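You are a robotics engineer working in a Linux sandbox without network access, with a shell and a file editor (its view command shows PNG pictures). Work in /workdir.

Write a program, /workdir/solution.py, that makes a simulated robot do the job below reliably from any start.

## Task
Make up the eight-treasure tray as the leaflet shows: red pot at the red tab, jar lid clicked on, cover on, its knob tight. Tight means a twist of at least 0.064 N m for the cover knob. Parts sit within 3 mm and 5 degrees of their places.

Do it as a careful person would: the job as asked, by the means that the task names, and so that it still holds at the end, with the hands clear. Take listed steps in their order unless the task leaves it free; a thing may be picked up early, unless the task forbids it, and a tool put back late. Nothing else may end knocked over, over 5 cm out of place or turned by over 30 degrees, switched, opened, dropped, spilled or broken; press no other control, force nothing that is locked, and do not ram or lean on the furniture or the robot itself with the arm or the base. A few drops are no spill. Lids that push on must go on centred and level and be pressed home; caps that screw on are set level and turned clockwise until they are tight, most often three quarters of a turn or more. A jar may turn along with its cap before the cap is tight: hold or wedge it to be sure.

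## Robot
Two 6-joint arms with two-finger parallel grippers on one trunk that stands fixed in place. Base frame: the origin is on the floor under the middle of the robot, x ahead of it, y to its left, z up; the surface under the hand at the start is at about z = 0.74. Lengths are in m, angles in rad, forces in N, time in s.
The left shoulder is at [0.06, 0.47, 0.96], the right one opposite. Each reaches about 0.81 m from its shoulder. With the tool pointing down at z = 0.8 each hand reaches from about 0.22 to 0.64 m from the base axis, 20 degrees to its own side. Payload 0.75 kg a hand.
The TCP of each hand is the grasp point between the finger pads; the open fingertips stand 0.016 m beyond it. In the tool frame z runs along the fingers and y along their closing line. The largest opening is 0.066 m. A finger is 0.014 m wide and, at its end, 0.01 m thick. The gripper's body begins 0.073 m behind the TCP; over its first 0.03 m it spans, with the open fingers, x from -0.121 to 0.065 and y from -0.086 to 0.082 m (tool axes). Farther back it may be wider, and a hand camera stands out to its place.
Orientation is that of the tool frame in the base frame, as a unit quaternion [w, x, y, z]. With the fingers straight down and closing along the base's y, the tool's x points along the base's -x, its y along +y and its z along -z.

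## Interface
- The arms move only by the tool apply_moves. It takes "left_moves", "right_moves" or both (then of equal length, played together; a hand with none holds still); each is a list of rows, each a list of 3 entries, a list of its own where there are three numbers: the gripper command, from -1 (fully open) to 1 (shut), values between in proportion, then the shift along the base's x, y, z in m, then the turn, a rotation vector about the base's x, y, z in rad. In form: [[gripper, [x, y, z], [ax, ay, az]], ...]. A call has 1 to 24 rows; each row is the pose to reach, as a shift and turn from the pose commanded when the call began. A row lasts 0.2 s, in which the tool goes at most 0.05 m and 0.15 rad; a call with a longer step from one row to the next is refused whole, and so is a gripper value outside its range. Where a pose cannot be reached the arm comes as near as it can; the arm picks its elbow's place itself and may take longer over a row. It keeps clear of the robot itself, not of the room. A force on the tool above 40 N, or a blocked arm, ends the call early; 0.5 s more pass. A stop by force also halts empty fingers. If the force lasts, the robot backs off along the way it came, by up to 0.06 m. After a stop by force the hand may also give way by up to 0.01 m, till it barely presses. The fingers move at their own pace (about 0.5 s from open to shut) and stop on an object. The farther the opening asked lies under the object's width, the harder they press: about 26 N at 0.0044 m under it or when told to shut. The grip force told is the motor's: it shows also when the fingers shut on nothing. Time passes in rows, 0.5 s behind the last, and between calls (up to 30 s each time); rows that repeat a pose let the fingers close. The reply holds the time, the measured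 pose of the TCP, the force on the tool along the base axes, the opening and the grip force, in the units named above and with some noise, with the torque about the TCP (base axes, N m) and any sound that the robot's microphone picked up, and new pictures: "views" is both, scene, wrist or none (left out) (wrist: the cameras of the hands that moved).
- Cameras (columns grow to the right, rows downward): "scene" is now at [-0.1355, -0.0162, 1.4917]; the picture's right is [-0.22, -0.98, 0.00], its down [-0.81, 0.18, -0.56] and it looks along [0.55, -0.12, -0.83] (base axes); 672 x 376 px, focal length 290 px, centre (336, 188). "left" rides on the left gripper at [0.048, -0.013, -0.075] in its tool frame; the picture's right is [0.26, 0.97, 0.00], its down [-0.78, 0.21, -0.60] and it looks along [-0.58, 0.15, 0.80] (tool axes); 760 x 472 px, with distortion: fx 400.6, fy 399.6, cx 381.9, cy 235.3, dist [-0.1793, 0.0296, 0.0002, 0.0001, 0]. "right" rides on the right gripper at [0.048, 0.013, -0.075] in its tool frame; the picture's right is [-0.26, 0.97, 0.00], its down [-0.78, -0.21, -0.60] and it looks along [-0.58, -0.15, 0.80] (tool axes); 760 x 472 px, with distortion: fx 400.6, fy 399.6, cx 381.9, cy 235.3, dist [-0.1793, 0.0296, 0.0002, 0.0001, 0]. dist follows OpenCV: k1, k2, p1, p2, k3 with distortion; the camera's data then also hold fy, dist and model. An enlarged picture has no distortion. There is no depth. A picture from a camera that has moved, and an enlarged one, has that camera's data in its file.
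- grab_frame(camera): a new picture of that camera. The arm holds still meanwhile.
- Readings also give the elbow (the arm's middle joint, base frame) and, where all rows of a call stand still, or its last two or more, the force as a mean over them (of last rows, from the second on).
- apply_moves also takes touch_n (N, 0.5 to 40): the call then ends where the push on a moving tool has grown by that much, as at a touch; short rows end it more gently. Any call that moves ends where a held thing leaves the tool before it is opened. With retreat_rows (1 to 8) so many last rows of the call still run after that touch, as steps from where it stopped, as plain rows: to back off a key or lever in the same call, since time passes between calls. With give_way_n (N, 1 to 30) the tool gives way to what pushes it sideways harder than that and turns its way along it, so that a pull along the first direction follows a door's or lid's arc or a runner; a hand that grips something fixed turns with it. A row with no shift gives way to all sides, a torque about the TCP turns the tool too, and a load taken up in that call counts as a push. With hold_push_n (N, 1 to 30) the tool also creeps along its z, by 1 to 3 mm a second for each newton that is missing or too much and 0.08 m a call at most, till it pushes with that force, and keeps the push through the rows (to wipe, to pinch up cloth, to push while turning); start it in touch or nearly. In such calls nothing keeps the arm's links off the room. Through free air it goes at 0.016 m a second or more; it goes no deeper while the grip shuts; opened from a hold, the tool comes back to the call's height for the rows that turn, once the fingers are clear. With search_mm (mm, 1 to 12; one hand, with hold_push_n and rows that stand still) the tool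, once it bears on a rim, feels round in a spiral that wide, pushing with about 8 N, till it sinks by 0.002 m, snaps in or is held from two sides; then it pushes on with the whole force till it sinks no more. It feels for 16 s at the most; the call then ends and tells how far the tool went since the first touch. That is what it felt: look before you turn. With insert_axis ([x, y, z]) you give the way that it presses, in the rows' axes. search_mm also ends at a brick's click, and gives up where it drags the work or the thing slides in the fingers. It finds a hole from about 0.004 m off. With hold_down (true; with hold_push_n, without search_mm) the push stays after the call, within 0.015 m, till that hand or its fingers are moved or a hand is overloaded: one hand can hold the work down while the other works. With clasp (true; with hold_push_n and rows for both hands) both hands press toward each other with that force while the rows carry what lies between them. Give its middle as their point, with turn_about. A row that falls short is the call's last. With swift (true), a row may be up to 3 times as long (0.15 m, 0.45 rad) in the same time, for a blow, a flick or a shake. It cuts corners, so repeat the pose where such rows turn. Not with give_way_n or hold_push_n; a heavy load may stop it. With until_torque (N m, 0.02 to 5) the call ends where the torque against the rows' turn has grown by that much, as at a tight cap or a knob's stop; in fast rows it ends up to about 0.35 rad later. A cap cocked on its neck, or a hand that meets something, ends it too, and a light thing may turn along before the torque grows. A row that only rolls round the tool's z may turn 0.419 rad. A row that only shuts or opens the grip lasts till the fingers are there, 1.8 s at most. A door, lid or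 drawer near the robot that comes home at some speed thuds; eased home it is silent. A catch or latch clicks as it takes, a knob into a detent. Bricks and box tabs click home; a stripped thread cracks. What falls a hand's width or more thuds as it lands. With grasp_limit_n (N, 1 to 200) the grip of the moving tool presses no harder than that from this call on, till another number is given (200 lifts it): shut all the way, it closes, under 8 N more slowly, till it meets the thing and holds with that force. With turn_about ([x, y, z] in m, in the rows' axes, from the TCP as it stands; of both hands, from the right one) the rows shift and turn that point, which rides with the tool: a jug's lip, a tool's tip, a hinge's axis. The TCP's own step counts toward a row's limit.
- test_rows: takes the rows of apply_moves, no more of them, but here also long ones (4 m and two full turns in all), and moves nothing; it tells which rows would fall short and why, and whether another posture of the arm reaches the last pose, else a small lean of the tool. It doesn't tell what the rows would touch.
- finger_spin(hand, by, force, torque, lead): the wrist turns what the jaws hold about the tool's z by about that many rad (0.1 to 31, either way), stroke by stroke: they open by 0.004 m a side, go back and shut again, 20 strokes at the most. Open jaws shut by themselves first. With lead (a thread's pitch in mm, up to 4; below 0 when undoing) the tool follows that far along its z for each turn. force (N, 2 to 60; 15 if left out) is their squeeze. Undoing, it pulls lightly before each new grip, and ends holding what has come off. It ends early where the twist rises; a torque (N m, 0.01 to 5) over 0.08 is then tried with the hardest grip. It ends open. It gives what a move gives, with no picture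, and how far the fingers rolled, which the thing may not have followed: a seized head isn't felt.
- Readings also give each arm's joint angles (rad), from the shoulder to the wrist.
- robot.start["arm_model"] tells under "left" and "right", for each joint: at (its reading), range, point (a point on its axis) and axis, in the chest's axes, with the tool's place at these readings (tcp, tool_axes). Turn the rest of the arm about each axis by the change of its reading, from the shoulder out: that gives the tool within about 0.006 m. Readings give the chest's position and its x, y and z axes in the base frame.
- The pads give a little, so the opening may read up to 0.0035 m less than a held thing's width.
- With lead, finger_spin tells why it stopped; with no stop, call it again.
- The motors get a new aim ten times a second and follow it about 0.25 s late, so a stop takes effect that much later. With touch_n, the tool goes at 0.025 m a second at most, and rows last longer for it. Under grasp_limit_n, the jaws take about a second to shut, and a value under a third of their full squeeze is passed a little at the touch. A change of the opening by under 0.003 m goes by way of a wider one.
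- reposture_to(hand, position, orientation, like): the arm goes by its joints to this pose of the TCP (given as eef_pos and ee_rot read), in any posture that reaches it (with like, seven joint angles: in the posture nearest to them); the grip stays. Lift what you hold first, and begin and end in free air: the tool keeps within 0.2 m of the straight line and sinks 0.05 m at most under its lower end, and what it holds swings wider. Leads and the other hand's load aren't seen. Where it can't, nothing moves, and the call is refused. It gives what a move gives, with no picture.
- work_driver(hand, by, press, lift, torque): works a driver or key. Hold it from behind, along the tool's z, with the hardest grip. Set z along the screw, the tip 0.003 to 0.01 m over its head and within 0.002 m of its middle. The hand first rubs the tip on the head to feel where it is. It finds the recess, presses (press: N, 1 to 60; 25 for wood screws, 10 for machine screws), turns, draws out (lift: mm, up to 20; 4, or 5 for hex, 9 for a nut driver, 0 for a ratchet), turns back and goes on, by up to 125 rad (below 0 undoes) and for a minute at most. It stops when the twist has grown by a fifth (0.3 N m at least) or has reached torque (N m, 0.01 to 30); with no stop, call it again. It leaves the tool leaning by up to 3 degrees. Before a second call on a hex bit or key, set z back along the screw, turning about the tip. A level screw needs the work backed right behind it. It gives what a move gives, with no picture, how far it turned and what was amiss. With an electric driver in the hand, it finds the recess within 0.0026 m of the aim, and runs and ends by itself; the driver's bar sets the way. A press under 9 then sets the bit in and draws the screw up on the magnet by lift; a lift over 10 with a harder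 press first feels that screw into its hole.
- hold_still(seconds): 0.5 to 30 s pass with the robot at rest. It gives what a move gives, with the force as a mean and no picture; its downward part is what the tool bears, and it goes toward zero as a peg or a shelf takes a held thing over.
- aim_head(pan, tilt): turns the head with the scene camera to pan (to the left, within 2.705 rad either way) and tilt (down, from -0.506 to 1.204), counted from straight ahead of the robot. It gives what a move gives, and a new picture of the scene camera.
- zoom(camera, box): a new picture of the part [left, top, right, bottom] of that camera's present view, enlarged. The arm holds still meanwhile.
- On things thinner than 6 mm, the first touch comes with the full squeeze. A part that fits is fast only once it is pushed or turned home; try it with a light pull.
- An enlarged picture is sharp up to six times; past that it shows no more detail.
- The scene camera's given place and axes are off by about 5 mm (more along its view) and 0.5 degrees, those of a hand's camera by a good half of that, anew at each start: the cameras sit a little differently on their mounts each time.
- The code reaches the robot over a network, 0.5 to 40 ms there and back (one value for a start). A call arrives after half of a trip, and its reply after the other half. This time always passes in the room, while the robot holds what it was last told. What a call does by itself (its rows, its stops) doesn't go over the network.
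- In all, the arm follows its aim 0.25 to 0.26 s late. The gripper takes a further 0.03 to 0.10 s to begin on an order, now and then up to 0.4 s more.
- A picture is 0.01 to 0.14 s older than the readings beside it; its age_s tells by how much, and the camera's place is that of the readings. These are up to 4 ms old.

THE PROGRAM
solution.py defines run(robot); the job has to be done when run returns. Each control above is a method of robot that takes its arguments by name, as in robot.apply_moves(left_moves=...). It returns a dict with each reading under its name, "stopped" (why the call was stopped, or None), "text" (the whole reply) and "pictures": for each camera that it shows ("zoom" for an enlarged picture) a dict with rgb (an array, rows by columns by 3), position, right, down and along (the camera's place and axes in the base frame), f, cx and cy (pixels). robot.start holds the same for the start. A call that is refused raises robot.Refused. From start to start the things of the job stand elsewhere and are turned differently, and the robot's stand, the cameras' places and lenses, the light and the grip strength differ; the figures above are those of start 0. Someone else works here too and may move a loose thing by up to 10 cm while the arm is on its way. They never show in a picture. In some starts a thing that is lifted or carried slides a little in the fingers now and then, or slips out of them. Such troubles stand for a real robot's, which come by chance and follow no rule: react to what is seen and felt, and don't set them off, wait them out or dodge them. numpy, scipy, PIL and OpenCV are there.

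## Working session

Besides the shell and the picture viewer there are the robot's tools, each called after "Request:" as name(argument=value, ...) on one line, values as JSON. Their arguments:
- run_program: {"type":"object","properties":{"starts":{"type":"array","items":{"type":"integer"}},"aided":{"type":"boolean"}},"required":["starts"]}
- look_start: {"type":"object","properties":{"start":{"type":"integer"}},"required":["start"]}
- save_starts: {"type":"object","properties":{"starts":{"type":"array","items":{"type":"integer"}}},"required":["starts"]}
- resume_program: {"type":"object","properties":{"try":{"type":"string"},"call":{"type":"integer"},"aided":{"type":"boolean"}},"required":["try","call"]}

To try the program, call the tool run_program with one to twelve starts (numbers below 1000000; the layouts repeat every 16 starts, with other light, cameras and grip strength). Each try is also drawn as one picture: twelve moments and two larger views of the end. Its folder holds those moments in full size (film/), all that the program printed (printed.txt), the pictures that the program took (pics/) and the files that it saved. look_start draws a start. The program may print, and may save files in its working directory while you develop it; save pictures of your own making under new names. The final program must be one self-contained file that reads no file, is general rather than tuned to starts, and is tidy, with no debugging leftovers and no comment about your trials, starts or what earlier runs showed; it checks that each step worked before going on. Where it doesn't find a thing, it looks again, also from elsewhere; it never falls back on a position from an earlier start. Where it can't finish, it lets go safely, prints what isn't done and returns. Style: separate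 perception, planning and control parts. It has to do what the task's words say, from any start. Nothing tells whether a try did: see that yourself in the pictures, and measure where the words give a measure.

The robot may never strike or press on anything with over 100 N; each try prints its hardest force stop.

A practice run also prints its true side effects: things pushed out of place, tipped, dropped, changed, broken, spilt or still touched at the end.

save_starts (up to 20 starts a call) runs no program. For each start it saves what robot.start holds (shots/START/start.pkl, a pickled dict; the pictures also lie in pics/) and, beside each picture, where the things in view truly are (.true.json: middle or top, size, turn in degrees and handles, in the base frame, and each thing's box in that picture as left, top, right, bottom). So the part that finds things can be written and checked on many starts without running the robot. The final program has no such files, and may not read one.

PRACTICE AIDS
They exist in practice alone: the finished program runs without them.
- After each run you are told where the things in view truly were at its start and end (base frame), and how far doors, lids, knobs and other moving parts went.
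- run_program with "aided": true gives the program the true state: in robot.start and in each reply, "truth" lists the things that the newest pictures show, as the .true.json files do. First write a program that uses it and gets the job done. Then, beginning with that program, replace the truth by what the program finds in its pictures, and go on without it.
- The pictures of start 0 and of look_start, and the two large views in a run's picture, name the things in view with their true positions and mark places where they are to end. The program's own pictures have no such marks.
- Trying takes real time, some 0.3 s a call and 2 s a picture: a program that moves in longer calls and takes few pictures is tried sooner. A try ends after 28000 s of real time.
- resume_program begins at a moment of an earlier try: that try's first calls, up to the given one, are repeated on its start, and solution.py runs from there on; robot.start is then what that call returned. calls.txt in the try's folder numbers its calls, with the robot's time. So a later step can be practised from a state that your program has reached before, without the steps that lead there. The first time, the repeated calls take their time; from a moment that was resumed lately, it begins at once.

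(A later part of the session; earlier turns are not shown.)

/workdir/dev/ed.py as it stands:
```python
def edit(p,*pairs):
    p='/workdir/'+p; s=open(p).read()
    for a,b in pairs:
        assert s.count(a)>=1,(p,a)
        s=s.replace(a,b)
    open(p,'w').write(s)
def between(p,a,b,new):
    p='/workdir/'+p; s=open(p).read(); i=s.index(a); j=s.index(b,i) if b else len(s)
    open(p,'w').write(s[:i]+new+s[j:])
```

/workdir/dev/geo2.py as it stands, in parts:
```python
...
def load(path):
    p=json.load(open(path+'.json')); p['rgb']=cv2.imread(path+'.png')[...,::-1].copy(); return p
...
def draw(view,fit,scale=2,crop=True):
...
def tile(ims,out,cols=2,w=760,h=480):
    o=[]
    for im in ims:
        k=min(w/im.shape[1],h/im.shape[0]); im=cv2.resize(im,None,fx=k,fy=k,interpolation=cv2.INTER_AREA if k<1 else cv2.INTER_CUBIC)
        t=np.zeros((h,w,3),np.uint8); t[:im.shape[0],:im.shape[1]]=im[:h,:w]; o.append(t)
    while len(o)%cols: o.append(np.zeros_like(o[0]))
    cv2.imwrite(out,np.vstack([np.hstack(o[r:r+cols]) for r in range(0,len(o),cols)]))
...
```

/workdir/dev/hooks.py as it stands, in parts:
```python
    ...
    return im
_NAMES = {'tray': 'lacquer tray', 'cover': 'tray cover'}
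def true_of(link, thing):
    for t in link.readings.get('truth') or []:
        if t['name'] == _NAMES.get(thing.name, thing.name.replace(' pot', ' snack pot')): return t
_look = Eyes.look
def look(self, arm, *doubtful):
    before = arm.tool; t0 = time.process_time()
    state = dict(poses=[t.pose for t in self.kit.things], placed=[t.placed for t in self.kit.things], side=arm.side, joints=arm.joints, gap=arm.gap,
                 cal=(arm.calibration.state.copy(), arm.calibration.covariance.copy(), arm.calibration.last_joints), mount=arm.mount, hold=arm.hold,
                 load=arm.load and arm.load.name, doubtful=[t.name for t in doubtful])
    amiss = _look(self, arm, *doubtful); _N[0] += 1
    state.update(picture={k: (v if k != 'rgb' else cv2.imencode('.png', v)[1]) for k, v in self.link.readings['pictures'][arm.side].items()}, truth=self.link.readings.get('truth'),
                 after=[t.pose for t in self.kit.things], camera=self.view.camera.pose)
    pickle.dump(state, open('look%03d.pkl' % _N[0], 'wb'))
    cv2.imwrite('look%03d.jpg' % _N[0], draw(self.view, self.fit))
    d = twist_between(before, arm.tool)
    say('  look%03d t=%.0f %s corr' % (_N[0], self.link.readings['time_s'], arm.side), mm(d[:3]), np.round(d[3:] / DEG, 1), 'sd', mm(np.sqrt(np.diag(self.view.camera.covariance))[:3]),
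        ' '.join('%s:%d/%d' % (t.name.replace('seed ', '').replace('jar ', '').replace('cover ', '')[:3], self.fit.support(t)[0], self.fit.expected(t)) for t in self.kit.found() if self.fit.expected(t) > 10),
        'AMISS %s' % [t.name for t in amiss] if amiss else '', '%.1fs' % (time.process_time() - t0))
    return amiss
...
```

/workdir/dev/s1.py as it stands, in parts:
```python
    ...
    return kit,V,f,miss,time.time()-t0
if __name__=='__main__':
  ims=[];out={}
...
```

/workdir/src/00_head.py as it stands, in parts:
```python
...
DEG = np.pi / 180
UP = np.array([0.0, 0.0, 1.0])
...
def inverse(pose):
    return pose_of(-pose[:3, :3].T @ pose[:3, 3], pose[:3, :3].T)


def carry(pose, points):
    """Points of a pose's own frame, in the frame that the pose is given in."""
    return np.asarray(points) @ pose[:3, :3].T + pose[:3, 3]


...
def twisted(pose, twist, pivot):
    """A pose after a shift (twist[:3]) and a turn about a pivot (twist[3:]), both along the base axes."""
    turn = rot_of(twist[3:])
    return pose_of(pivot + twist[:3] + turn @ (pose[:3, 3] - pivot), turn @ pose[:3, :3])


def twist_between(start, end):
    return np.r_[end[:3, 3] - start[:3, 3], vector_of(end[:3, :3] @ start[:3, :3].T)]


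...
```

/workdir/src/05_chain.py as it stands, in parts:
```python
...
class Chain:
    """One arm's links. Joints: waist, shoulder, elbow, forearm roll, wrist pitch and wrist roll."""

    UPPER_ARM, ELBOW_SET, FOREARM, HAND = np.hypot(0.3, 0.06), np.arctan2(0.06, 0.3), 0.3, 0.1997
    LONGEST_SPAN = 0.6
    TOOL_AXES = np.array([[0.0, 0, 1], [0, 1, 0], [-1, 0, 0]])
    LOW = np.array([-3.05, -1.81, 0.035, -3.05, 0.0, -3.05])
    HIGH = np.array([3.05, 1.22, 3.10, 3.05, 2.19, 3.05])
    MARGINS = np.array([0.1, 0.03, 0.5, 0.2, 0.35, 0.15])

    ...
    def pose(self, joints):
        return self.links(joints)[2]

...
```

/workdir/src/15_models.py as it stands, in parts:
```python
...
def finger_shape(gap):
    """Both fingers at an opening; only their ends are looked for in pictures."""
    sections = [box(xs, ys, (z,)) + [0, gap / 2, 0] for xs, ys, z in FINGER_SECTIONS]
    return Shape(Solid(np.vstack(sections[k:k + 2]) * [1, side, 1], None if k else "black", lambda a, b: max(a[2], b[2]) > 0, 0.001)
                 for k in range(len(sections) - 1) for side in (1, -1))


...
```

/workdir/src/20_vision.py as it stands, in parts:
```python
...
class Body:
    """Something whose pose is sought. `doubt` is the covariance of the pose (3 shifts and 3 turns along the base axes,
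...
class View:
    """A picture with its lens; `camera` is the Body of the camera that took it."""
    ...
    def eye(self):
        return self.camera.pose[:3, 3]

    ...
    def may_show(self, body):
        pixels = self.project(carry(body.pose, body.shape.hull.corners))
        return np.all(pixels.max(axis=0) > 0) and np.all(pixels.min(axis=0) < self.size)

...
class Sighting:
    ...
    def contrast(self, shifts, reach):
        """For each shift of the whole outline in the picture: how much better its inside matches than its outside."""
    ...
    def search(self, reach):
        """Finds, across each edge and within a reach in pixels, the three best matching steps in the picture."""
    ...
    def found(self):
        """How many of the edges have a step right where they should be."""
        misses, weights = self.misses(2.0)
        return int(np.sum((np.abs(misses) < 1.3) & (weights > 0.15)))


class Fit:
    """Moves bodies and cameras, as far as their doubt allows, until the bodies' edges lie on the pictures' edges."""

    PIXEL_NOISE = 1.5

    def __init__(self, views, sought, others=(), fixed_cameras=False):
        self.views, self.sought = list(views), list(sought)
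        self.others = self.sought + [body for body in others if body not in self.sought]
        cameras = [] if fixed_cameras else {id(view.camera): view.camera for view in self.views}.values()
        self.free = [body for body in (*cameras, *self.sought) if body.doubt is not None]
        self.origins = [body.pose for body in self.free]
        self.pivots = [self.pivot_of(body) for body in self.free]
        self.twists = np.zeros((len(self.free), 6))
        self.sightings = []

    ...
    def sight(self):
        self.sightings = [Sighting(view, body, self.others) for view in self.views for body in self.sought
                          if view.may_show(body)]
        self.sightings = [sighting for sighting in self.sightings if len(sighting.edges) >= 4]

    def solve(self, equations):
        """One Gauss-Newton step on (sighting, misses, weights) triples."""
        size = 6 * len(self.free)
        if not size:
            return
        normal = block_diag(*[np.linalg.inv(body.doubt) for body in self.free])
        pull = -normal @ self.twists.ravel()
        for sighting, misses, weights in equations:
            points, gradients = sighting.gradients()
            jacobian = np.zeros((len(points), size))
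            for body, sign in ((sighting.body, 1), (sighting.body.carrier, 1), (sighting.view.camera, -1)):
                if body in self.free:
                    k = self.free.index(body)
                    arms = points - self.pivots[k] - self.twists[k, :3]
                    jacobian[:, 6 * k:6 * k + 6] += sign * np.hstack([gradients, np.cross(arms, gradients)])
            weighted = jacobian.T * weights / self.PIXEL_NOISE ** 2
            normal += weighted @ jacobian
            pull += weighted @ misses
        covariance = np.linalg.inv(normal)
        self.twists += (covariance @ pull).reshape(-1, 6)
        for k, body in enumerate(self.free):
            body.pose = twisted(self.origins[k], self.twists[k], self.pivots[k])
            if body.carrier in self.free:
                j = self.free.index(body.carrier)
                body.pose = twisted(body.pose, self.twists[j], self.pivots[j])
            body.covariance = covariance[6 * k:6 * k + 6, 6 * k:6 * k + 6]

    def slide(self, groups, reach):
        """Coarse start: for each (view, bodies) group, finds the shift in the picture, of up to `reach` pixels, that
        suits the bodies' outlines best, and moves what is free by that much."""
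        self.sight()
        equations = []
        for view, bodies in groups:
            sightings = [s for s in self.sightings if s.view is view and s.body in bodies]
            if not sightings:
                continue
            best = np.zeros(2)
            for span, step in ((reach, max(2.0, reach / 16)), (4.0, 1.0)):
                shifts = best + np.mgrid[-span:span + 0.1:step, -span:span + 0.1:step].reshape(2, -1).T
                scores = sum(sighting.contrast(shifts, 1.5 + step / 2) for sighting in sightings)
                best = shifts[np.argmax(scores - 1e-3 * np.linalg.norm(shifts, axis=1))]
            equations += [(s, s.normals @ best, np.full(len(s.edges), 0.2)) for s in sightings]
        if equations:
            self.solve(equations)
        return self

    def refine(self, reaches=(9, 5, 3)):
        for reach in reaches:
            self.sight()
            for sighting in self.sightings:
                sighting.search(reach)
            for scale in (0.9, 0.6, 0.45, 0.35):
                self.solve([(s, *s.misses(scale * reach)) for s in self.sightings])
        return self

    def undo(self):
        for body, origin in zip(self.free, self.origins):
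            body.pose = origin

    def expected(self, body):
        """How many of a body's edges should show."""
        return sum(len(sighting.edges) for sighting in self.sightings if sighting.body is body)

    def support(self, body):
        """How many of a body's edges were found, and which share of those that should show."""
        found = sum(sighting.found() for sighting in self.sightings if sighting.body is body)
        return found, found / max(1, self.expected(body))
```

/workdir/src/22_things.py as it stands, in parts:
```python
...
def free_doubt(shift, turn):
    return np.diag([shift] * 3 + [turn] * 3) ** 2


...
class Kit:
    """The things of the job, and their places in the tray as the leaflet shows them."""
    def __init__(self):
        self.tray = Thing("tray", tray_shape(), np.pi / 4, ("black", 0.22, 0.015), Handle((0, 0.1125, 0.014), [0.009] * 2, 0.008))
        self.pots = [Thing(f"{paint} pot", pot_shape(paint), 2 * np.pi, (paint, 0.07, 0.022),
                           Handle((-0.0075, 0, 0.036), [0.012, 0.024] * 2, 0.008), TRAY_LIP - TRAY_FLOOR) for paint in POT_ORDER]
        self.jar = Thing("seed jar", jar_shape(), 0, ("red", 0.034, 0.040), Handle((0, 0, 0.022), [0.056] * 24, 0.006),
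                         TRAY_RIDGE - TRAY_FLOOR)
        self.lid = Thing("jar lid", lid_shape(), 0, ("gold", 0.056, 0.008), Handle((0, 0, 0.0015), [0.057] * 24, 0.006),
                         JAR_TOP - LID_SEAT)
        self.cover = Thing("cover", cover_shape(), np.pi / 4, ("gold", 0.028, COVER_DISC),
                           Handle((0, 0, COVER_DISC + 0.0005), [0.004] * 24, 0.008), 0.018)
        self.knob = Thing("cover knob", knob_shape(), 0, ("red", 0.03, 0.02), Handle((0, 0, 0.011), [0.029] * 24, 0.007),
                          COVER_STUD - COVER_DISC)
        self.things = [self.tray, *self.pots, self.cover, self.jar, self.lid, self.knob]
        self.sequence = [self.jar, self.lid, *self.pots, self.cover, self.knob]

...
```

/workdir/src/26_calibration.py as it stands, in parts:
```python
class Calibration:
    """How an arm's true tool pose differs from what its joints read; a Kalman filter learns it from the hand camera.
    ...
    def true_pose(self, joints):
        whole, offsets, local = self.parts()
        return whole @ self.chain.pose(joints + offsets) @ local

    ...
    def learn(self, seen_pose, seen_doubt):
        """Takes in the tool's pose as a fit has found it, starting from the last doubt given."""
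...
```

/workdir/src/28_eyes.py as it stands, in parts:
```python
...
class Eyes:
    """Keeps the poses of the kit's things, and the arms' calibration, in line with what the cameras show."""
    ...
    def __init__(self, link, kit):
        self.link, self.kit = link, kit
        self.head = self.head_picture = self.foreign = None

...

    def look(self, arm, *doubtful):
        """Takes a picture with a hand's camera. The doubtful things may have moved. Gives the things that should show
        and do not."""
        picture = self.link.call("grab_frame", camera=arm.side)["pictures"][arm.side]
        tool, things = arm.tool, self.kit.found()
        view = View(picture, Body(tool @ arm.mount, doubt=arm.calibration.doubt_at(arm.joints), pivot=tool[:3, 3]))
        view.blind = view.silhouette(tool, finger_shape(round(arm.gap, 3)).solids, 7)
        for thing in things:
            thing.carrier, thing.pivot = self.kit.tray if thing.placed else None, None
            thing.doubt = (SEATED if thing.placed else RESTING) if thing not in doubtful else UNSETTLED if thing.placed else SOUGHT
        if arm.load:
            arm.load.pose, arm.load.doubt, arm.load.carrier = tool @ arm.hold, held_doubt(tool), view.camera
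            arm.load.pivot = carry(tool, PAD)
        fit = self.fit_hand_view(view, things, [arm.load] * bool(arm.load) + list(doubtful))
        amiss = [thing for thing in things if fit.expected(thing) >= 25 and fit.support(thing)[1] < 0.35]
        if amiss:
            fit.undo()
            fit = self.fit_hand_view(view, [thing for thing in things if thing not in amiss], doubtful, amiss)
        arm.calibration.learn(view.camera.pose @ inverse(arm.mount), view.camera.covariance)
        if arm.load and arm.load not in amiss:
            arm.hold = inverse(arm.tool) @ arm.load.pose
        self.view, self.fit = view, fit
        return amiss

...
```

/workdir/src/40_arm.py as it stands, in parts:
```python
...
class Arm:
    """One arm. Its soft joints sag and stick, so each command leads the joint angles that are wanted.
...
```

View /workdir/tmp/a.png

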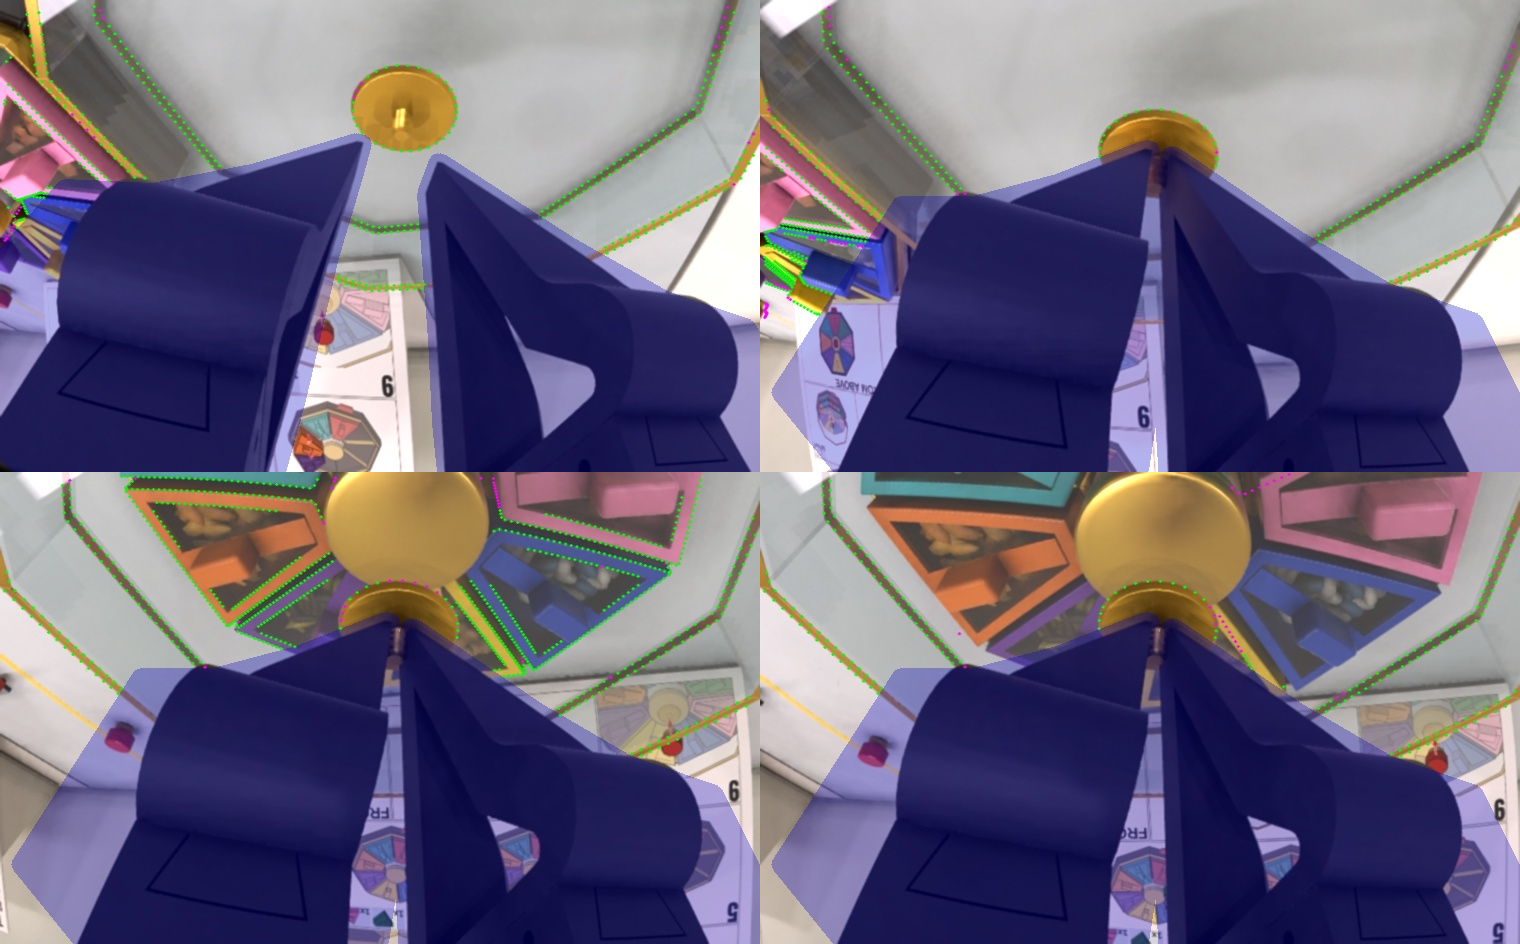

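```bash
cd /workdir && export OMP_NUM_THREADS=1 OPENBLAS_NUM_THREADS=1; cat > dev/m1.py <<'E'
exec(open('/workdir/dev/geo2.py').read())
import types
ims=[]
R=[]
for s in range(16):
  st=pickle.load(open(f'shots/{s}/start.pkl','rb')); link=types.SimpleNamespace(readings=st)
  for h,n in (('left','003_left'),('right','004_right')):
    a=Arm(link,h); d=glob.glob(f'runs/01[3]_start{s}/pics')
    p=load(d[0]+'/'+n) if d else st['pictures'][h]
    view=View(p,Body(a.mount,doubt=free_doubt(0.003,0.004))); fingers=Body(np.eye(4),finger_shape(round(a.gap,4)))
    fit=Fit([view],[fingers]).slide([(view,[fingers])],40).refine((15,9,5,3))
    tw=twist_between(a.mount,view.camera.pose)*1e3
    print(s,h,bool(d),fit.support(fingers),tw, np.sqrt(np.diag(view.camera.covariance))*1e3); R.append(tw)
    if s==11: ims.append(draw(view,fit,2))
print(np.mean(R[::2],0),np.std(R[::2],0),np.mean(R[1::2],0),np.std(R[1::2],0))
ims+= [cv2.imread('runs/013_start11/look%03d.jpg'%i) for i in (28,29)]
tile(ims,'tmp/a.png')
E
python3 dev/m1.py
```

```text
0 left True (188, 1.0) [-1.76 -0.66  2.69  1.09 -1.92 -0.83] [0.16 0.31 0.21 2.71 2.31 1.75]
0 right True (181, 0.9627659574468085) [-2.15 -2.36  2.93  0.23  2.4   0.2 ] [0.16 0.3  0.19 2.69 2.32 1.7 ]
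1 left False (125, 0.6648936170212766) [-1.46  1.17 -0.94  0.44  0.57 -0.26] [0.2  0.36 0.29 3.04 2.77 2.2 ]
1 right False (134, 0.7127659574468085) [-0.53  1.92 -0.09 -1.34  0.    2.1 ] [0.2  0.34 0.27 2.87 2.8  2.25]
2 left False (141, 0.75) [-0.51  3.06  3.33  0.07  0.27 -2.68] [0.18 0.33 0.26 2.91 2.66 1.95]
2 right False (163, 0.8670212765957447) [-3.3   0.79 -0.93  0.07 -0.77  1.65] [0.21 0.31 0.22 2.64 2.73 1.9 ]
3 left False (142, 0.7553191489361702) [-3.07 -1.9   3.23  4.57  1.77 -2.74] [0.17 0.32 0.26 2.94 2.61 1.89]
3 right False (164, 0.8723404255319149) [-3.85 -1.86  1.54  1.5   2.15 -0.57] [0.2  0.3  0.21 2.62 2.76 1.88]
4 left True (187, 0.9946808510638298) [-2.24  0.04  1.52  1.06 -1.45 -3.5 ] [0.17 0.31 0.2  2.67 2.31 1.7 ]
4 right True (184, 0.9787234042553191) [ 1.07 -0.47 -4.48 -2.36 -0.09  4.14] [0.2  0.35 0.22 2.81 2.54 1.95]
5 left False (110, 0.5851063829787234) [ 0.44 -0.24  0.79 -6.13 -1.04 10.79] [0.22 0.42 0.48 3.16 2.84 2.43]
5 right False (130, 0.6914893617021277) [-0.32  0.42  0.39 -1.55  3.55  2.37] [0.19 0.34 0.28 2.95 2.88 2.27]
6 left False (130, 0.6914893617021277) [-0.4  -0.96  2.09  1.39  0.59  0.77] [0.19 0.34 0.28 2.97 2.73 2.13]
6 right False (153, 0.8138297872340425) [ 2.35  0.75 -4.57  1.91  1.98 -1.96] [0.23 0.34 0.25 2.71 2.83 2.14]
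7 left False (167, 0.8882978723404256) [0.04 1.87 3.63 1.06 3.49 0.01] [0.16 0.33 0.21 2.78 2.35 1.9 ]
7 right False (149, 0.7925531914893617) [ 0.89  0.42  2.38 -0.71 -0.68  2.79] [0.18 0.34 0.23 2.81 2.49 2.01]
8 left False (126, 0.6702127659574468) [ 3.03 -0.78 -1.44 -1.37  1.49  1.96] [0.23 0.37 0.32 3.01 3.   2.37]
8 right False (159, 0.8457446808510638) [ 0.73 -2.92 -2.02  2.03  2.07  0.77] [0.21 0.34 0.23 2.69 2.76 2.09]
9 left True (188, 1.0) [ 1.56 -2.54 -3.08  0.99 -1.98 -1.21] [0.19 0.33 0.22 2.67 2.42 1.81]
9 right True (187, 0.9946808510638298) [-4.98 -0.13  5.19 -0.26 -0.55  1.76] [0.15 0.29 0.18 2.64 2.22 1.65]
10 left False (161, 0.8563829787234043) [ 4.29  0.12 -3.85 -1.7   3.12  0.25] [0.19 0.35 0.26 2.83 2.51 1.97]
10 right False (147, 0.7819148936170213) [ 2.07  1.7  -1.73 -2.39  0.82  2.48] [0.24 0.33 0.26 2.68 3.01 2.23]
11 left True (130, 0.6914893617021277) [ -0.34  -5.71  -1.52   8.47   3.88 -16.56] [0.23 0.39 0.39 3.27 2.91 2.06]
11 right True (181, 0.9627659574468085) [-1.36  2.47 -5.07  0.6  -2.39 -2.47] [0.19 0.33 0.22 2.74 2.45 1.76]
12 left False (145, 0.7712765957446809) [ 2.13  0.84 -1.46  1.77  0.5  -1.46] [0.19 0.36 0.27 2.92 2.73 2.15]
12 right False (129, 0.6861702127659575) [-1.55 -1.12  2.13 -1.99 -2.16  1.29] [0.19 0.33 0.28 2.99 2.66 2.11]
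13 left False (143, 0.7606382978723404) [ 3.24 -2.95 -1.77  0.09  4.18  3.27] [0.22 0.36 0.32 3.   2.92 2.35]
13 right False (123, 0.6542553191489362) [ 1.08 -3.81 -1.29  1.4   3.79  1.41] [0.22 0.35 0.27 2.78 3.03 2.44]
14 left False (133, 0.7074468085106383) [-2.49 -0.45  1.58  1.13  1.38 -1.24] [0.2  0.34 0.29 2.98 2.79 2.17]
14 right False (143, 0.7606382978723404) [-2.47 -2.37  0.23  3.13  2.26 -2.47] [0.2  0.34 0.24 2.8  2.84 2.26]
15 left False (165, 0.8776595744680851) [-0.57  0.56 -1.9   1.67  0.86 -4.59] [0.18 0.36 0.21 2.92 2.41 1.86]
15 right False (133, 0.7074468085106383) [ 2.56  0.47 -4.53  0.13  1.98 -1.69] [0.24 0.36 0.26 2.85 2.92 2.11]
[ 0.12 -0.53  0.18  0.91  0.98 -1.13] [2.12 2.01 2.37 2.91 1.92 5.24] [-0.61 -0.38 -0.62  0.02  0.9   0.74] [2.23 1.79 2.95 1.63 1.84 1.96]
```

View /workdir/tmp/a.png

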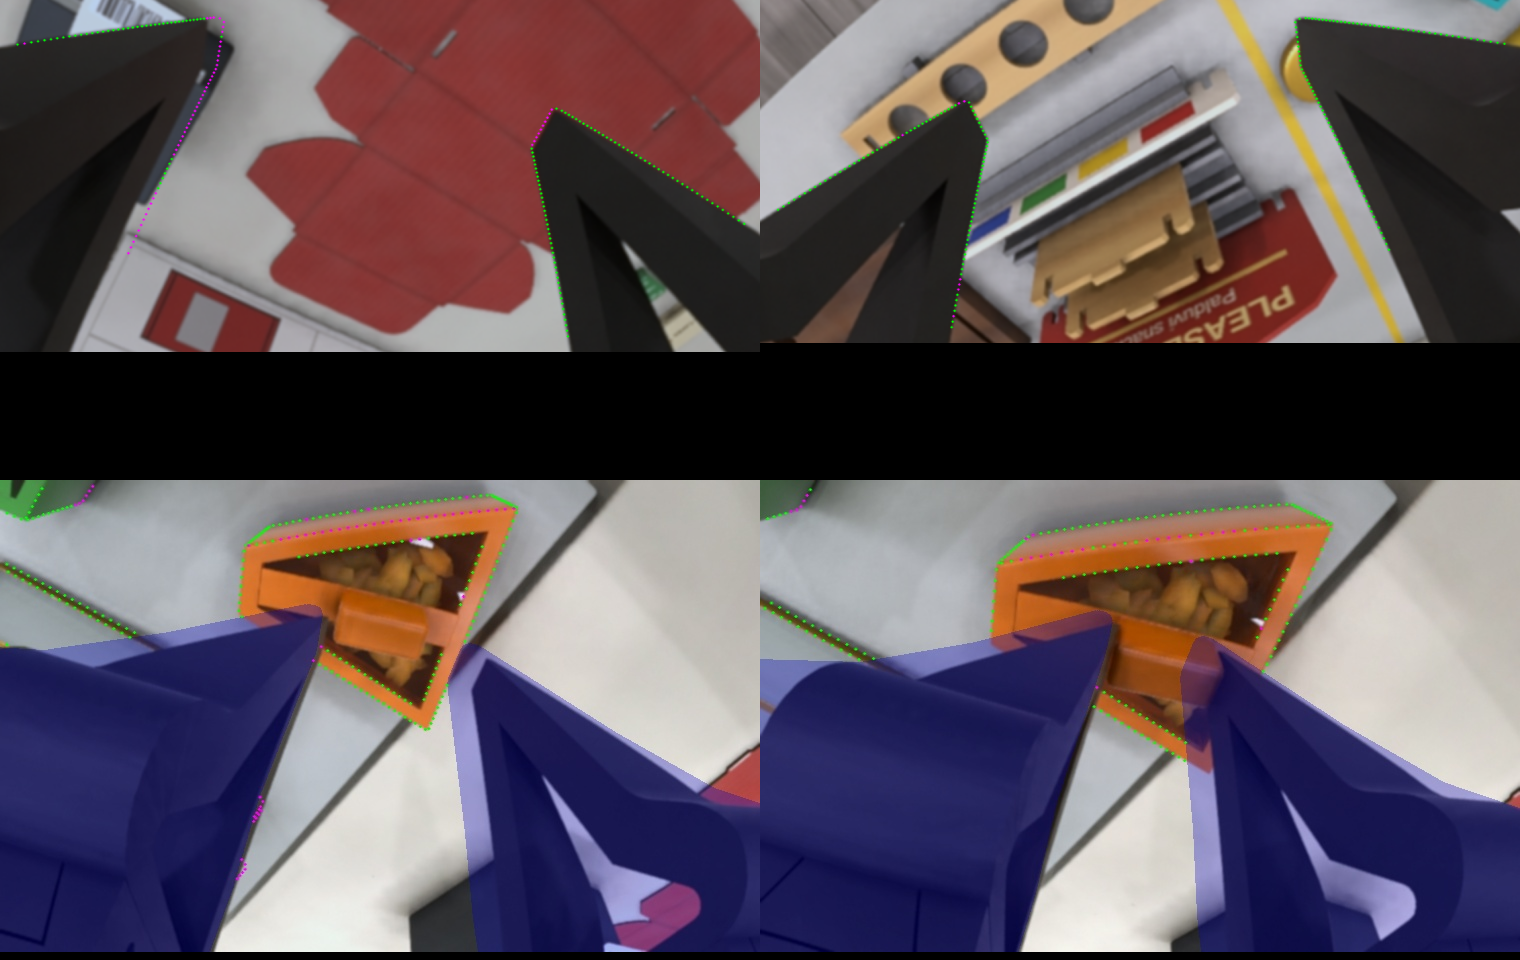

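```bash
cd /workdir && export OMP_NUM_THREADS=1 OPENBLAS_NUM_THREADS=1; cat > dev/rp.py <<'E'
"""replay saved looks: rp.py run_dir [numbers]"""
exec(open('/workdir/dev/geo2.py').read())
import types,time,re
_NAMES = {'tray': 'lacquer tray', 'cover': 'tray cover'}
def mm(v): return np.round(np.asarray(v)*1e3,1)
class FakeArm:
    tool=property(lambda s:s.calibration.true_pose(s.joints))
def replay(path):
    st=pickle.load(open(path,'rb')); p=dict(st['picture']); p['rgb']=cv2.imdecode(p['rgb'],1)
    s=int(re.search(r'start(\d+)',path).group(1))%16
    start=pickle.load(open(f'shots/{s}/start.pkl','rb'))
    kit=Kit()
    for t,P,pl in zip(kit.things,st['poses'],st['placed']): t.pose=P; t.placed=pl
    a=FakeArm(); a.side=st['side']; a.joints=st['joints']; a.gap=st['gap']; a.mount=st['mount']; a.hold=st['hold']
    a.chain=Chain(a.side,start)
    if 'shoulder' in st: a.chain.shoulder=st['shoulder']
    a.calibration=Calibration(a.chain); a.calibration.state,a.calibration.covariance,a.calibration.last_joints=[x.copy() for x in st['cal']]
    by={t.name:t for t in kit.things}; a.load=by.get(st['load'])
    link=types.SimpleNamespace(call=lambda *x,**k:{'pictures':{a.side:p}})
    eyes=Eyes(link,kit); before=a.tool; t0=time.time()
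    amiss=eyes.look(a,*[by[n] for n in st['doubtful']])
    truth={t['name']:t for t in st['truth'] or []}
    tr={t:truth.get(_NAMES.get(t.name,t.name.replace(' pot',' snack pot'))) for t in kit.things}
    return types.SimpleNamespace(st=st,kit=kit,arm=a,eyes=eyes,amiss=amiss,corr=twist_between(before,a.tool),dt=time.time()-t0,truth=tr,doubtful=[by[n] for n in st['doubtful']])
def centre(t):
    if t.name=='tray': return t.pose[:3,3]+0.008*t.pose[:3,0]+0.0155*UP
    return carry(t.pose,[0,0,{'seed jar':.0235,'jar lid':.006,'cover':.027,'cover knob':.013}.get(t.name,.0255)])
def line(r):
    f=r.eyes.fit; out='corr %s %s '%(mm(r.corr[:3]),np.round(r.corr[3:]/DEG,1))
    out+=' '.join('%s:%d/%d'%(t.name.replace('seed ','').replace('jar ','').replace('cover ','')[:3],f.support(t)[0],f.expected(t)) for t in r.kit.found() if f.expected(t)>10)
    L=r.arm.load
    if L and r.kit.tray in r.doubtful and r.truth[L] and r.truth[r.kit.tray]:
        out+=' RELERR %s'%mm((centre(L)-centre(r.kit.tray))-(np.array(r.truth[L]['centre'])-r.truth[r.kit.tray]['centre']))
    return out+(' AMISS %s'%[t.name for t in r.amiss] if r.amiss else '')+' %.1fs'%r.dt
if __name__=='__main__':
    d=sys.argv[1]; ims=[]
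    for path in ([f'runs/{d}/look{int(n):03d}.pkl' for n in sys.argv[2:]] or sorted(glob.glob(f'runs/{d}/look*.pkl'))):
        r=replay(path); print(path[-7:-4],r.st['load'] or '-',line(r))
        if sys.argv[2:]: ims.append(draw(r.eyes.view,r.eyes.fit,1,False))
    if ims: tile(ims,'tmp/a.png',2,760,472)
E
python3 - <<'E'
exec(open('dev/ed.py').read())
between('src/20_vision.py','    def slide(self, groups, reach):','    def refine(','''    def slide(self, groups, reach):
        """Coarse start: for each (view, bodies) group, finds the shift in the picture, of up to `reach` pixels, that
        suits the bodies' outlines best, and moves what is free by that much."""
        self.sight()
        equations = []
        for view, bodies in groups:
            sightings = [s for s in self.sightings if s.view is view and s.body in bodies]
            count = sum(len(sighting.edges) for sighting in sightings)
            if count < self.FEWEST_EDGES:
                continue
            best = np.zeros(2)
            for span, step in ((reach, max(2.0, reach / 16)), (4.0, 1.0)):
                shifts = best + np.mgrid[-span:span + 0.1:step, -span:span + 0.1:step].reshape(2, -1).T
                scores = sum(sighting.contrast(shifts, 1.5 + step / 2) for sighting in sightings)
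                best = shifts[np.argmax(scores * (1 - 0.25 * np.linalg.norm(shifts, axis=1) / reach))]
            if scores.max() > 0.08 * count:
                equations += [(s, s.normals @ best, np.full(len(s.edges), 0.2)) for s in sightings]
        if equations:
            self.solve(equations)
        return self

''')
edit('src/20_vision.py',('    PIXEL_NOISE = 1.5\n','    PIXEL_NOISE, FEWEST_EDGES = 1.5, 20\n'))
between('src/28_eyes.py','        fit = self.fit_hand_view(view, things, [arm.load]',None,'''        fit, amiss = self.fit_hand_view(view, things, doubtful)
        arm.calibration.learn(view.camera.pose @ inverse(arm.mount), view.camera.covariance)
        if arm.load and arm.load not in amiss:
            arm.hold = inverse(arm.tool) @ arm.load.pose
        self.view, self.fit = view, fit
        return amiss

    def fit_hand_view(self, view, things, doubtful):
        """Fits the things as they are expected and, if that leaves anything unexplained, after a wider search."""
        spread = np.sqrt(np.diag(view.camera.doubt))
        reach = min(110, 3 * view.focal[0] * (spread[:3].max() / 0.2 + spread[3:].max()))
        trials = []
        for wide in (False, True):
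            fit = Fit([view], things)
            if wide:
                self.search_widely(fit, reach, doubtful)
            fit.refine((9, 5, 3))
            shares = {thing: fit.support(thing)[1] for thing in things if fit.expected(thing) >= 25}
            trials.append((sum(sighting.found() for sighting in fit.sightings), fit.twists, shares))
            fit.undo()
            if reach < 40 and min(shares.values(), default=1) > 0.7:
                break
        _, twists, shares = max(trials, key=lambda trial: trial[0])
        amiss = [thing for thing, share in shares.items() if share < 0.35]
        fit = Fit([view], things, ignored=amiss)
        return fit.start_from(twists).refine((4, 3)), amiss

    def search_widely(self, fit, reach, doubtful):
        view, tray = fit.views[0], self.kit.tray
        groups = [[thing for thing in fit.sought if thing is leader or thing.carrier is leader]
                  for leader in fit.sought if leader.carrier is not tray]
        while reach > 20:
            fit.slide([(view, [thing for thing in fit.sought if thing.carrier is not view.camera])], reach)
            reach /= 2.2
        fit.slide([(view, group) for group in groups], 12)
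        fit.slide([(view, group) for group in groups if group[0] in doubtful or group[0].carrier is view.camera], 30)
''')
edit('src/20_vision.py',('''    def __init__(self, views, sought, others=(), fixed_cameras=False):
        self.views, self.sought = list(views), list(sought)
''','''    def __init__(self, views, sought, others=(), ignored=(), fixed_cameras=False):
        self.views, self.sought, self.ignored = list(views), list(sought), ignored
'''),('''                          if view.may_show(body)]''','''                          if body not in self.ignored and view.may_show(body)]'''),
('''        for k, body in enumerate(self.free):
            body.pose = twisted(self.origins[k], self.twists[k], self.pivots[k])
            if body.carrier in self.free:
                j = self.free.index(body.carrier)
                body.pose = twisted(body.pose, self.twists[j], self.pivots[j])
            body.covariance = covariance[6 * k:6 * k + 6, 6 * k:6 * k + 6]
''','''        for k, body in enumerate(self.free):
            body.covariance = covariance[6 * k:6 * k + 6, 6 * k:6 * k + 6]

    def start_from(self, twists):
        """Moves each free body by a twist from where it was at first."""
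        self.twists = twists
        for k, body in enumerate(self.free):
            body.pose = twisted(self.origins[k], twists[k], self.pivots[k])
            if body.carrier in self.free:
                j = self.free.index(body.carrier)
                body.pose = twisted(body.pose, twists[j], self.pivots[j])
        return self
'''),('''        self.twists += (covariance @ pull).reshape(-1, 6)
''','''        self.start_from(self.twists + (covariance @ pull).reshape(-1, 6))
'''))
edit('dev/hooks.py',("side=arm.side, joints","side=arm.side, shoulder=arm.chain.shoulder, joints"))
E
(python3 dev/rp.py 013_start9 > tmp/o1 2>&1 & (python3 dev/rp.py 013_start11; python3 dev/rp.py 012_start0 ) > tmp/o2 2>&1; wait); cat tmp/o1 tmp/o2 | grep "RELERR\|AMISS\|Error\|File" | cut -c1-220
```

```text
010 seed jar corr [ 1.7 -2.1  1.9] [ 0.1 -0.6 -0.1] tra:89/94 cov:93/96 jar:91/127 RELERR [ 0.7  0.4 -1.4] 1.2s
011 seed jar corr [-0.1 -0.5 -0.4] [ 0.1 -0.1  0. ] tra:82/88 cov:75/86 jar:85/127 RELERR [ 1.2 -0.5 -1.2] 1.1s
016 jar lid corr [ 1.9 -0.3  0.3] [ 0.2 -0.6 -0.1] tra:75/87 gre:3/13 cov:233/279 jar:22/48 lid:35/36 RELERR [-0.7 -0.9 -1.3] 1.6s
017 jar lid corr [-0.8  0.9 -0.6] [0.  0.1 0.1] tra:68/82 cov:220/275 lid:35/36 RELERR [-0.5 -0.  -1.8] AMISS ['seed jar'] 1.2s
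022 red pot corr [-0.5 -0.1  0.3] [ 0.1  0.  -0.1] tra:78/87 red:85/120 tea:190/194 blu:114/135 jar:0/15 lid:34/35 RELERR [-1.  -0.7  0.7] 0.8s
023 red pot corr [-0.3 -0.  -0.3] [ 0.   0.  -0.1] tra:89/100 red:94/120 tea:185/190 blu:123/149 jar:0/15 lid:36/37 RELERR [-1.2 -0.4 -0.2] 0.8s
028 teal pot corr [ 0.  -0.7  0.3] [-0.1 -0.4 -0.3] tra:86/110 red:66/69 tea:108/117 pur:30/30 yel:45/46 cov:61/81 RELERR [-1.3 -0.2 -0.5] 0.9s
029 teal pot corr [-0.1 -0.3 -0.2] [-0.1 -0.  -0. ] tra:107/117 red:63/69 tea:111/117 pur:20/20 cov:46/64 RELERR [-0.8  0.4 -0.2] 0.7s
034 orange pot corr [-0.3  1.9  1. ] [ 0.3 -0.   0.5] tra:18/33 red:12/13 tea:13/13 ora:105/143 yel:162/165 cov:143/147 lid:21/35 kno:53/55 RELERR [-1.6 -1.5  0.7] 2.0s
035 orange pot corr [ 0.4 -0.1  0.3] [ 0.  -0.1 -0. ] red:21/23 tea:38/38 ora:95/132 yel:176/187 cov:110/111 kno:45/47 RELERR [-1.6 -2.1  1. ] AMISS ['jar lid'] 1.7s
036 - corr [ 1.   0.1 -1.6] [-0.1 -0.1 -0.1] tra:93/101 red:90/101 tea:130/142 ora:136/151 yel:240/267 cov:91/160 kno:85/87 AMISS ['jar lid'] 1.9s
040 purple pot corr [ 0.1 -0.4 -0.2] [-0.2  0.1 -0. ] tra:27/27 ora:28/28 pur:93/150 yel:187/188 kno:31/33 RELERR [ 0.2 -0.3 -1. ] 0.9s
041 purple pot corr [-0.2  0.1 -0.6] [0.  0.1 0. ] tra:28/29 ora:44/47 pur:101/150 yel:188/190 RELERR [ 0.6 -0.8 -1.3] 1.0s
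046 yellow pot corr [ 0.1 -0.6  0.2] [ 0.   0.4 -0.1] tra:32/44 tea:73/74 ora:109/116 pur:41/46 yel:101/116 blu:73/82 cov:55/98 AMISS ['jar lid'] 1.9s
048 - corr [0.5 0.3 1.5] [-0.2  0.   0.1] tra:93/97 red:29/31 tea:160/168 ora:101/111 pur:56/64 yel:167/214 pin:85/97 AMISS ['jar lid'] 2.0s
051 yellow pot corr [-0.4  0.3  0. ] [0.1 0.1 0.1] tra:20/22 yel:132/160 cov:111/113 RELERR [-1.1 -0.5  0.4] 0.5s
052 yellow pot corr [-0.1 -0.4  1.1] [-0.1 -0.   0. ] tra:19/22 pur:29/35 yel:139/160 cov:102/105 RELERR [-1.6 -0.2  1. ] 0.5s
053 - corr [ 0.6 -0.1 -1.6] [ 0.3  0.  -0.1] tra:49/54 pur:95/100 yel:128/131 cov:181/203 AMISS ['jar lid'] 1.5s
054 - corr [ 1.5 -0.5  1. ] [-0.2  0.   0. ] tra:68/103 red:146/147 tea:50/50 ora:15/15 pur:34/38 yel:33/35 blu:203/210 pin:150/163 jar:4/19 AMISS ['jar lid'] 2.3s
057 blue pot corr [-0.2  0.4 -1. ] [ 0.2  0.1 -0.1] tea:36/36 ora:115/122 pur:57/57 blu:113/135 cov:27/54 lid:2/20 RELERR [ 0.1 -0.3 -0.6] 1.9s
058 blue pot corr [-0.1 -0.8  0.3] [-0.1 -0.1  0.1] tea:25/25 ora:79/84 pur:34/34 yel:16/16 blu:107/135 cov:25/52 RELERR [0.6 0.6 1.3] AMISS ['jar lid'] 1.7s
059 - corr [-0.3 -0.5 -0.9] [ 0.  -0.1 -0. ] tra:59/78 red:20/20 tea:88/89 ora:70/81 yel:76/77 blu:163/168 cov:127/131 jar:0/21 AMISS ['jar lid'] 2.2s
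064 - corr [0.1 0.3 0.2] [0.1 0.  0. ] tra:81/86 red:98/102 tea:156/163 ora:152/153 pur:120/125 yel:106/121 blu:71/78 pin:131/141 jar:8/17 AMISS ['jar lid'] 2.1s
065 - corr [ 0.1 -0.5  1.7] [-0.  -0.   0.2] tra:93/118 red:158/160 tea:65/87 ora:21/21 pur:35/35 yel:101/105 blu:117/138 pin:189/207 gre:71/95 cov:150/178 jar:0/17 AMISS ['jar lid'] 2.8s
066 - corr [-0.4  0.2 -0.7] [ 0. -0. -0.] tra:77/101 red:147/149 tea:54/83 ora:16/16 pur:30/30 yel:85/91 blu:109/127 pin:174/186 gre:30/30 cov:67/84 jar:3/15 AMISS ['jar lid'] 2.5s
068 pink pot corr [-0.6 -0.6  0.3] [-0.  -0.   0.1] tra:17/22 ora:47/47 pur:68/73 yel:15/15 pin:167/170 cov:137/145 RELERR [-1.3  0.2  1.4] AMISS ['jar lid'] 1.4s
069 pink pot corr [-0.2  0.1 -0.3] [0. 0. 0.] tra:17/21 ora:31/32 pur:40/43 blu:19/19 pin:159/170 cov:128/134 RELERR [-0.9  0.3  0.7] AMISS ['jar lid'] 1.5s
070 - corr [ 0.9 -0.2 -0.3] [ 0.  -0.2 -0. ] tra:78/87 tea:10/18 ora:87/87 pur:72/77 blu:85/89 pin:161/172 cov:239/271 jar:0/19 AMISS ['jar lid'] 1.8s
074 green pot corr [-0.7  0.3 -0.3] [0.1 0.2 0. ] tra:43/63 red:57/57 tea:26/26 ora:18/18 pur:134/137 yel:92/92 blu:69/71 pin:77/83 gre:107/111 RELERR [-0.2  0.5  0.7] AMISS ['jar lid'] 2.0s
075 green pot corr [-0.1 -0.1 -0.3] [-0.  0.  0.] tra:35/71 red:59/59 tea:28/28 pur:103/109 yel:70/70 blu:66/67 pin:51/78 gre:90/98 RELERR [-0.7  0.3  0.2] AMISS ['jar lid'] 1.9s
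076 - corr [ 0.1 -0.  -0.4] [ 0.1 -0.1 -0.1] tra:64/79 red:133/138 tea:64/64 pur:133/137 yel:147/147 blu:83/85 pin:83/86 gre:100/121 AMISS ['jar lid'] 2.1s
078 - corr [-0.1  0.4  0.1] [-0. -0. -0.] pin:58/59 cov:268/286 AMISS ['tray'] 1.5s
079 cover corr [-0.6  0.3 -0.3] [-0.  -0.   0.4] pur:34/39 yel:53/55 blu:63/74 pin:79/79 cov:183/194 kno:8/15 AMISS ['tray'] 1.2s
080 cover corr [-0.1 -0.7 -1.1] [-0.2  0.   0.1] tea:34/34 ora:158/162 pur:71/74 yel:59/61 blu:149/151 pin:80/90 cov:183/194 RELERR [-0.8  0.7 -1. ] AMISS ['jar lid'] 2.3s
081 cover corr [ 0.1 -0.1  0.4] [-0.1 -0.   0. ] tea:61/61 ora:161/162 pur:56/59 yel:42/45 blu:148/151 pin:82/96 cov:188/194 jar:2/17 RELERR [-0.5  0.6 -1.6] AMISS ['jar lid'] 2.3s
082 - corr [ 0.3 -0.3 -0.2] [-0.1 -0.   0.1] tea:67/67 ora:155/158 pur:85/92 blu:150/156 pin:82/82 jar:0/16 AMISS ['tray', 'yellow pot', 'cover', 'jar lid'] 2.2s
005 seed jar corr [ 1.6 -1.7 -0.9] [-0.   0.  -0.3] tra:131/151 cov:259/260 jar:79/124 RELERR [ 1.   0.2 -1.1] 1.0s
006 seed jar corr [-0.1 -0.  -0.8] [0. 0. 0.] tra:143/160 cov:234/235 jar:80/124 RELERR [ 0.9  0.7 -1. ] 1.0s
008 - corr [ 0.1 -0.1  1.4] [-0.1  0.   0.3] tra:171/242 red:34/34 tea:196/210 pur:61/88 blu:76/92 jar:6/13 lid:45/48 kno:37/38 AMISS ['yellow pot'] 1.7s
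009 - corr [ 0.2  0.3 -0.1] [ 0.  -0.   0.2] tra:49/74 tea:175/183 blu:15/26 lid:45/48 kno:37/39 AMISS ['yellow pot'] 1.4s
010 jar lid corr [ 0.3  0.7 -0.7] [ 0.   0.  -0.1] tea:155/161 lid:34/37 kno:27/27 AMISS ['yellow pot'] 0.9s
011 jar lid corr [ 1.9 -1.5 -0.7] [ 0.1 -0.1 -0.1] tra:118/162 cov:435/446 lid:36/37 RELERR [-0.5  0.  -1.2] AMISS ['seed jar'] 1.7s
012 jar lid corr [-0.1  0.1  0.2] [-0.  0.  0.] tra:122/150 cov:359/369 lid:34/37 RELERR [-0.6  0.3 -0.9] AMISS ['seed jar'] 1.3s
017 red pot corr [-0.   0.9 -0.2] [0.2 0.1 0. ] tra:89/122 red:90/105 blu:131/158 cov:227/228 jar:0/13 lid:28/28 RELERR [-0.1 -0.8  0.8] 0.9s
018 red pot corr [-0.  -0.  -0.6] [ 0.   0.1 -0.1] tra:87/141 red:98/105 blu:118/138 cov:164/164 jar:0/13 lid:25/26 RELERR [ 0.  -0.4  0.1] 1.5s
020 - corr [0.8 1.1 0.5] [ 0.1  0.1 -0.2] tea:123/161 pin:187/205 AMISS ['yellow pot'] 0.8s
021 - corr [-0.1  0.2  0.5] [ 0.  -0.  -0.1] tea:147/167 pin:196/212 AMISS ['yellow pot'] 0.9s
022 teal pot corr [-0.  -0.1 -0.2] [-0. -0.  0.] tea:113/136 pin:76/146 AMISS ['yellow pot'] 0.8s
023 teal pot corr [ 0.1 -0.9 -0.3] [-0.4 -0.1  0. ] tra:44/57 red:35/46 tea:94/136 pin:65/72 lid:18/29 RELERR [ 0.8 -1.  -0.7] AMISS ['yellow pot', 'cover knob'] 1.6s
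024 teal pot corr [-0.1  0.   0.1] [-0.  0. -0.] tra:42/56 red:37/49 tea:94/136 pin:50/52 lid:17/22 RELERR [ 0.1 -0.7  0.2] AMISS ['yellow pot', 'cover knob'] 1.2s
025 - corr [-0.1  0.1 -0.7] [ 0.1 -0.   0. ] tra:94/159 red:70/71 tea:120/129 pin:111/119 jar:0/17 lid:25/33 kno:52/85 AMISS ['yellow pot'] 1.6s
005 seed jar corr [ 0.6  0.5 -0.6] [ 0.3 -0.5  0.1] tra:128/136 blu:29/59 jar:80/98 RELERR [-0.5  0.5 -0. ] 1.0s
006 seed jar corr [-0.1 -0.1 -0.3] [ 0.  0. -0.] tra:123/133 blu:43/46 jar:76/99 RELERR [-0.4  1.  -0.3] 0.4s
007 - corr [-0.4 -0.1 -0.7] [-0.3  0.3 -0.1] tra:163/239 red:39/45 tea:44/51 yel:43/57 blu:78/113 jar:78/120 AMISS ['purple pot'] 1.5s
011 jar lid corr [-0.4 -0.4 -1.4] [0.3 0.3 0. ] tra:78/84 ora:102/152 pur:39/40 blu:66/68 gre:38/45 cov:385/505 lid:35/36 RELERR [-1.1  0.4 -2.1] AMISS ['seed jar'] 2.1s
012 jar lid corr [-0.1  0.1 -0.1] [-0.  -0.   0.1] tra:73/81 ora:107/152 pur:30/31 blu:42/43 gre:33/42 cov:395/517 lid:33/36 RELERR [-0.8  0.9 -2.5] AMISS ['seed jar'] 1.5s
013 jar lid corr [0.  0.1 0.1] [-0.  0. -0.] tra:100/108 ora:96/163 pur:11/12 blu:17/19 gre:39/47 cov:369/515 lid:25/36 AMISS ['seed jar'] 1.7s
014 - corr [2.3 1.6 0.9] [-0.1 -0.1  0.3] tra:181/213 ora:160/192 blu:24/25 gre:152/204 cov:533/660 AMISS ['seed jar', 'jar lid'] 1.9s
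016 - corr [ 1.2 -0.8 -0. ] [-0.3 -0.1 -1. ] tra:85/114 pur:106/140 yel:183/232 gre:72/106 cov:343/371 kno:12/19 AMISS ['seed jar'] 2.3s
017 - corr [0.1 0.3 0.3] [-0.1  0.1  0.1] tra:79/88 pur:48/84 yel:165/211 gre:12/19 cov:275/295 kno:1/17 AMISS ['seed jar'] 1.7s
019 cover corr [-0.2 -1.2 -0.7] [-0.2 -0.  -0.1] tra:103/117 tea:48/86 yel:82/112 cov:176/205 lid:0/15 RELERR [ 0.1  0.2 -1.7] AMISS ['seed jar'] 1.6s
020 cover corr [-0.3  0.2 -0.8] [-0.1  0.   0. ] tra:104/121 tea:51/85 yel:17/40 cov:178/206 lid:2/14 RELERR [-0.5 -0.2 -0.6] AMISS ['seed jar'] 1.3s
021 - corr [-0.1 -0.3 -0. ] [-0.  -0.1  0.1] tra:146/163 tea:182/190 yel:21/39 cov:219/259 lid:1/20 AMISS ['seed jar'] 1.7s
025 cover knob corr [-0.2  0.3  0.8] [ 0.1  0.1 -0. ] tra:98/106 cov:178/207 kno:44/47 RELERR [-1.1 -0.8 -1.1] AMISS ['seed jar'] 1.5s
026 cover knob corr [ 0.2  0.1 -0.1] [ 0.  -0.1  0. ] tra:106/111 cov:164/184 kno:42/47 RELERR [-1.5 -0.9 -1.6] AMISS ['seed jar'] 1.4s
027 cover knob corr [-0.6 -0.7  0.1] [-0.   0.1  0. ] tra:105/111 cov:149/170 lid:0/11 kno:36/47 AMISS ['seed jar'] 1.0s
028 - corr [0.2 0.1 0.3] [ 0.1 -0.  -0. ] tra:132/160 cov:207/255 lid:0/18 kno:61/77 AMISS ['seed jar'] 1.6s
```

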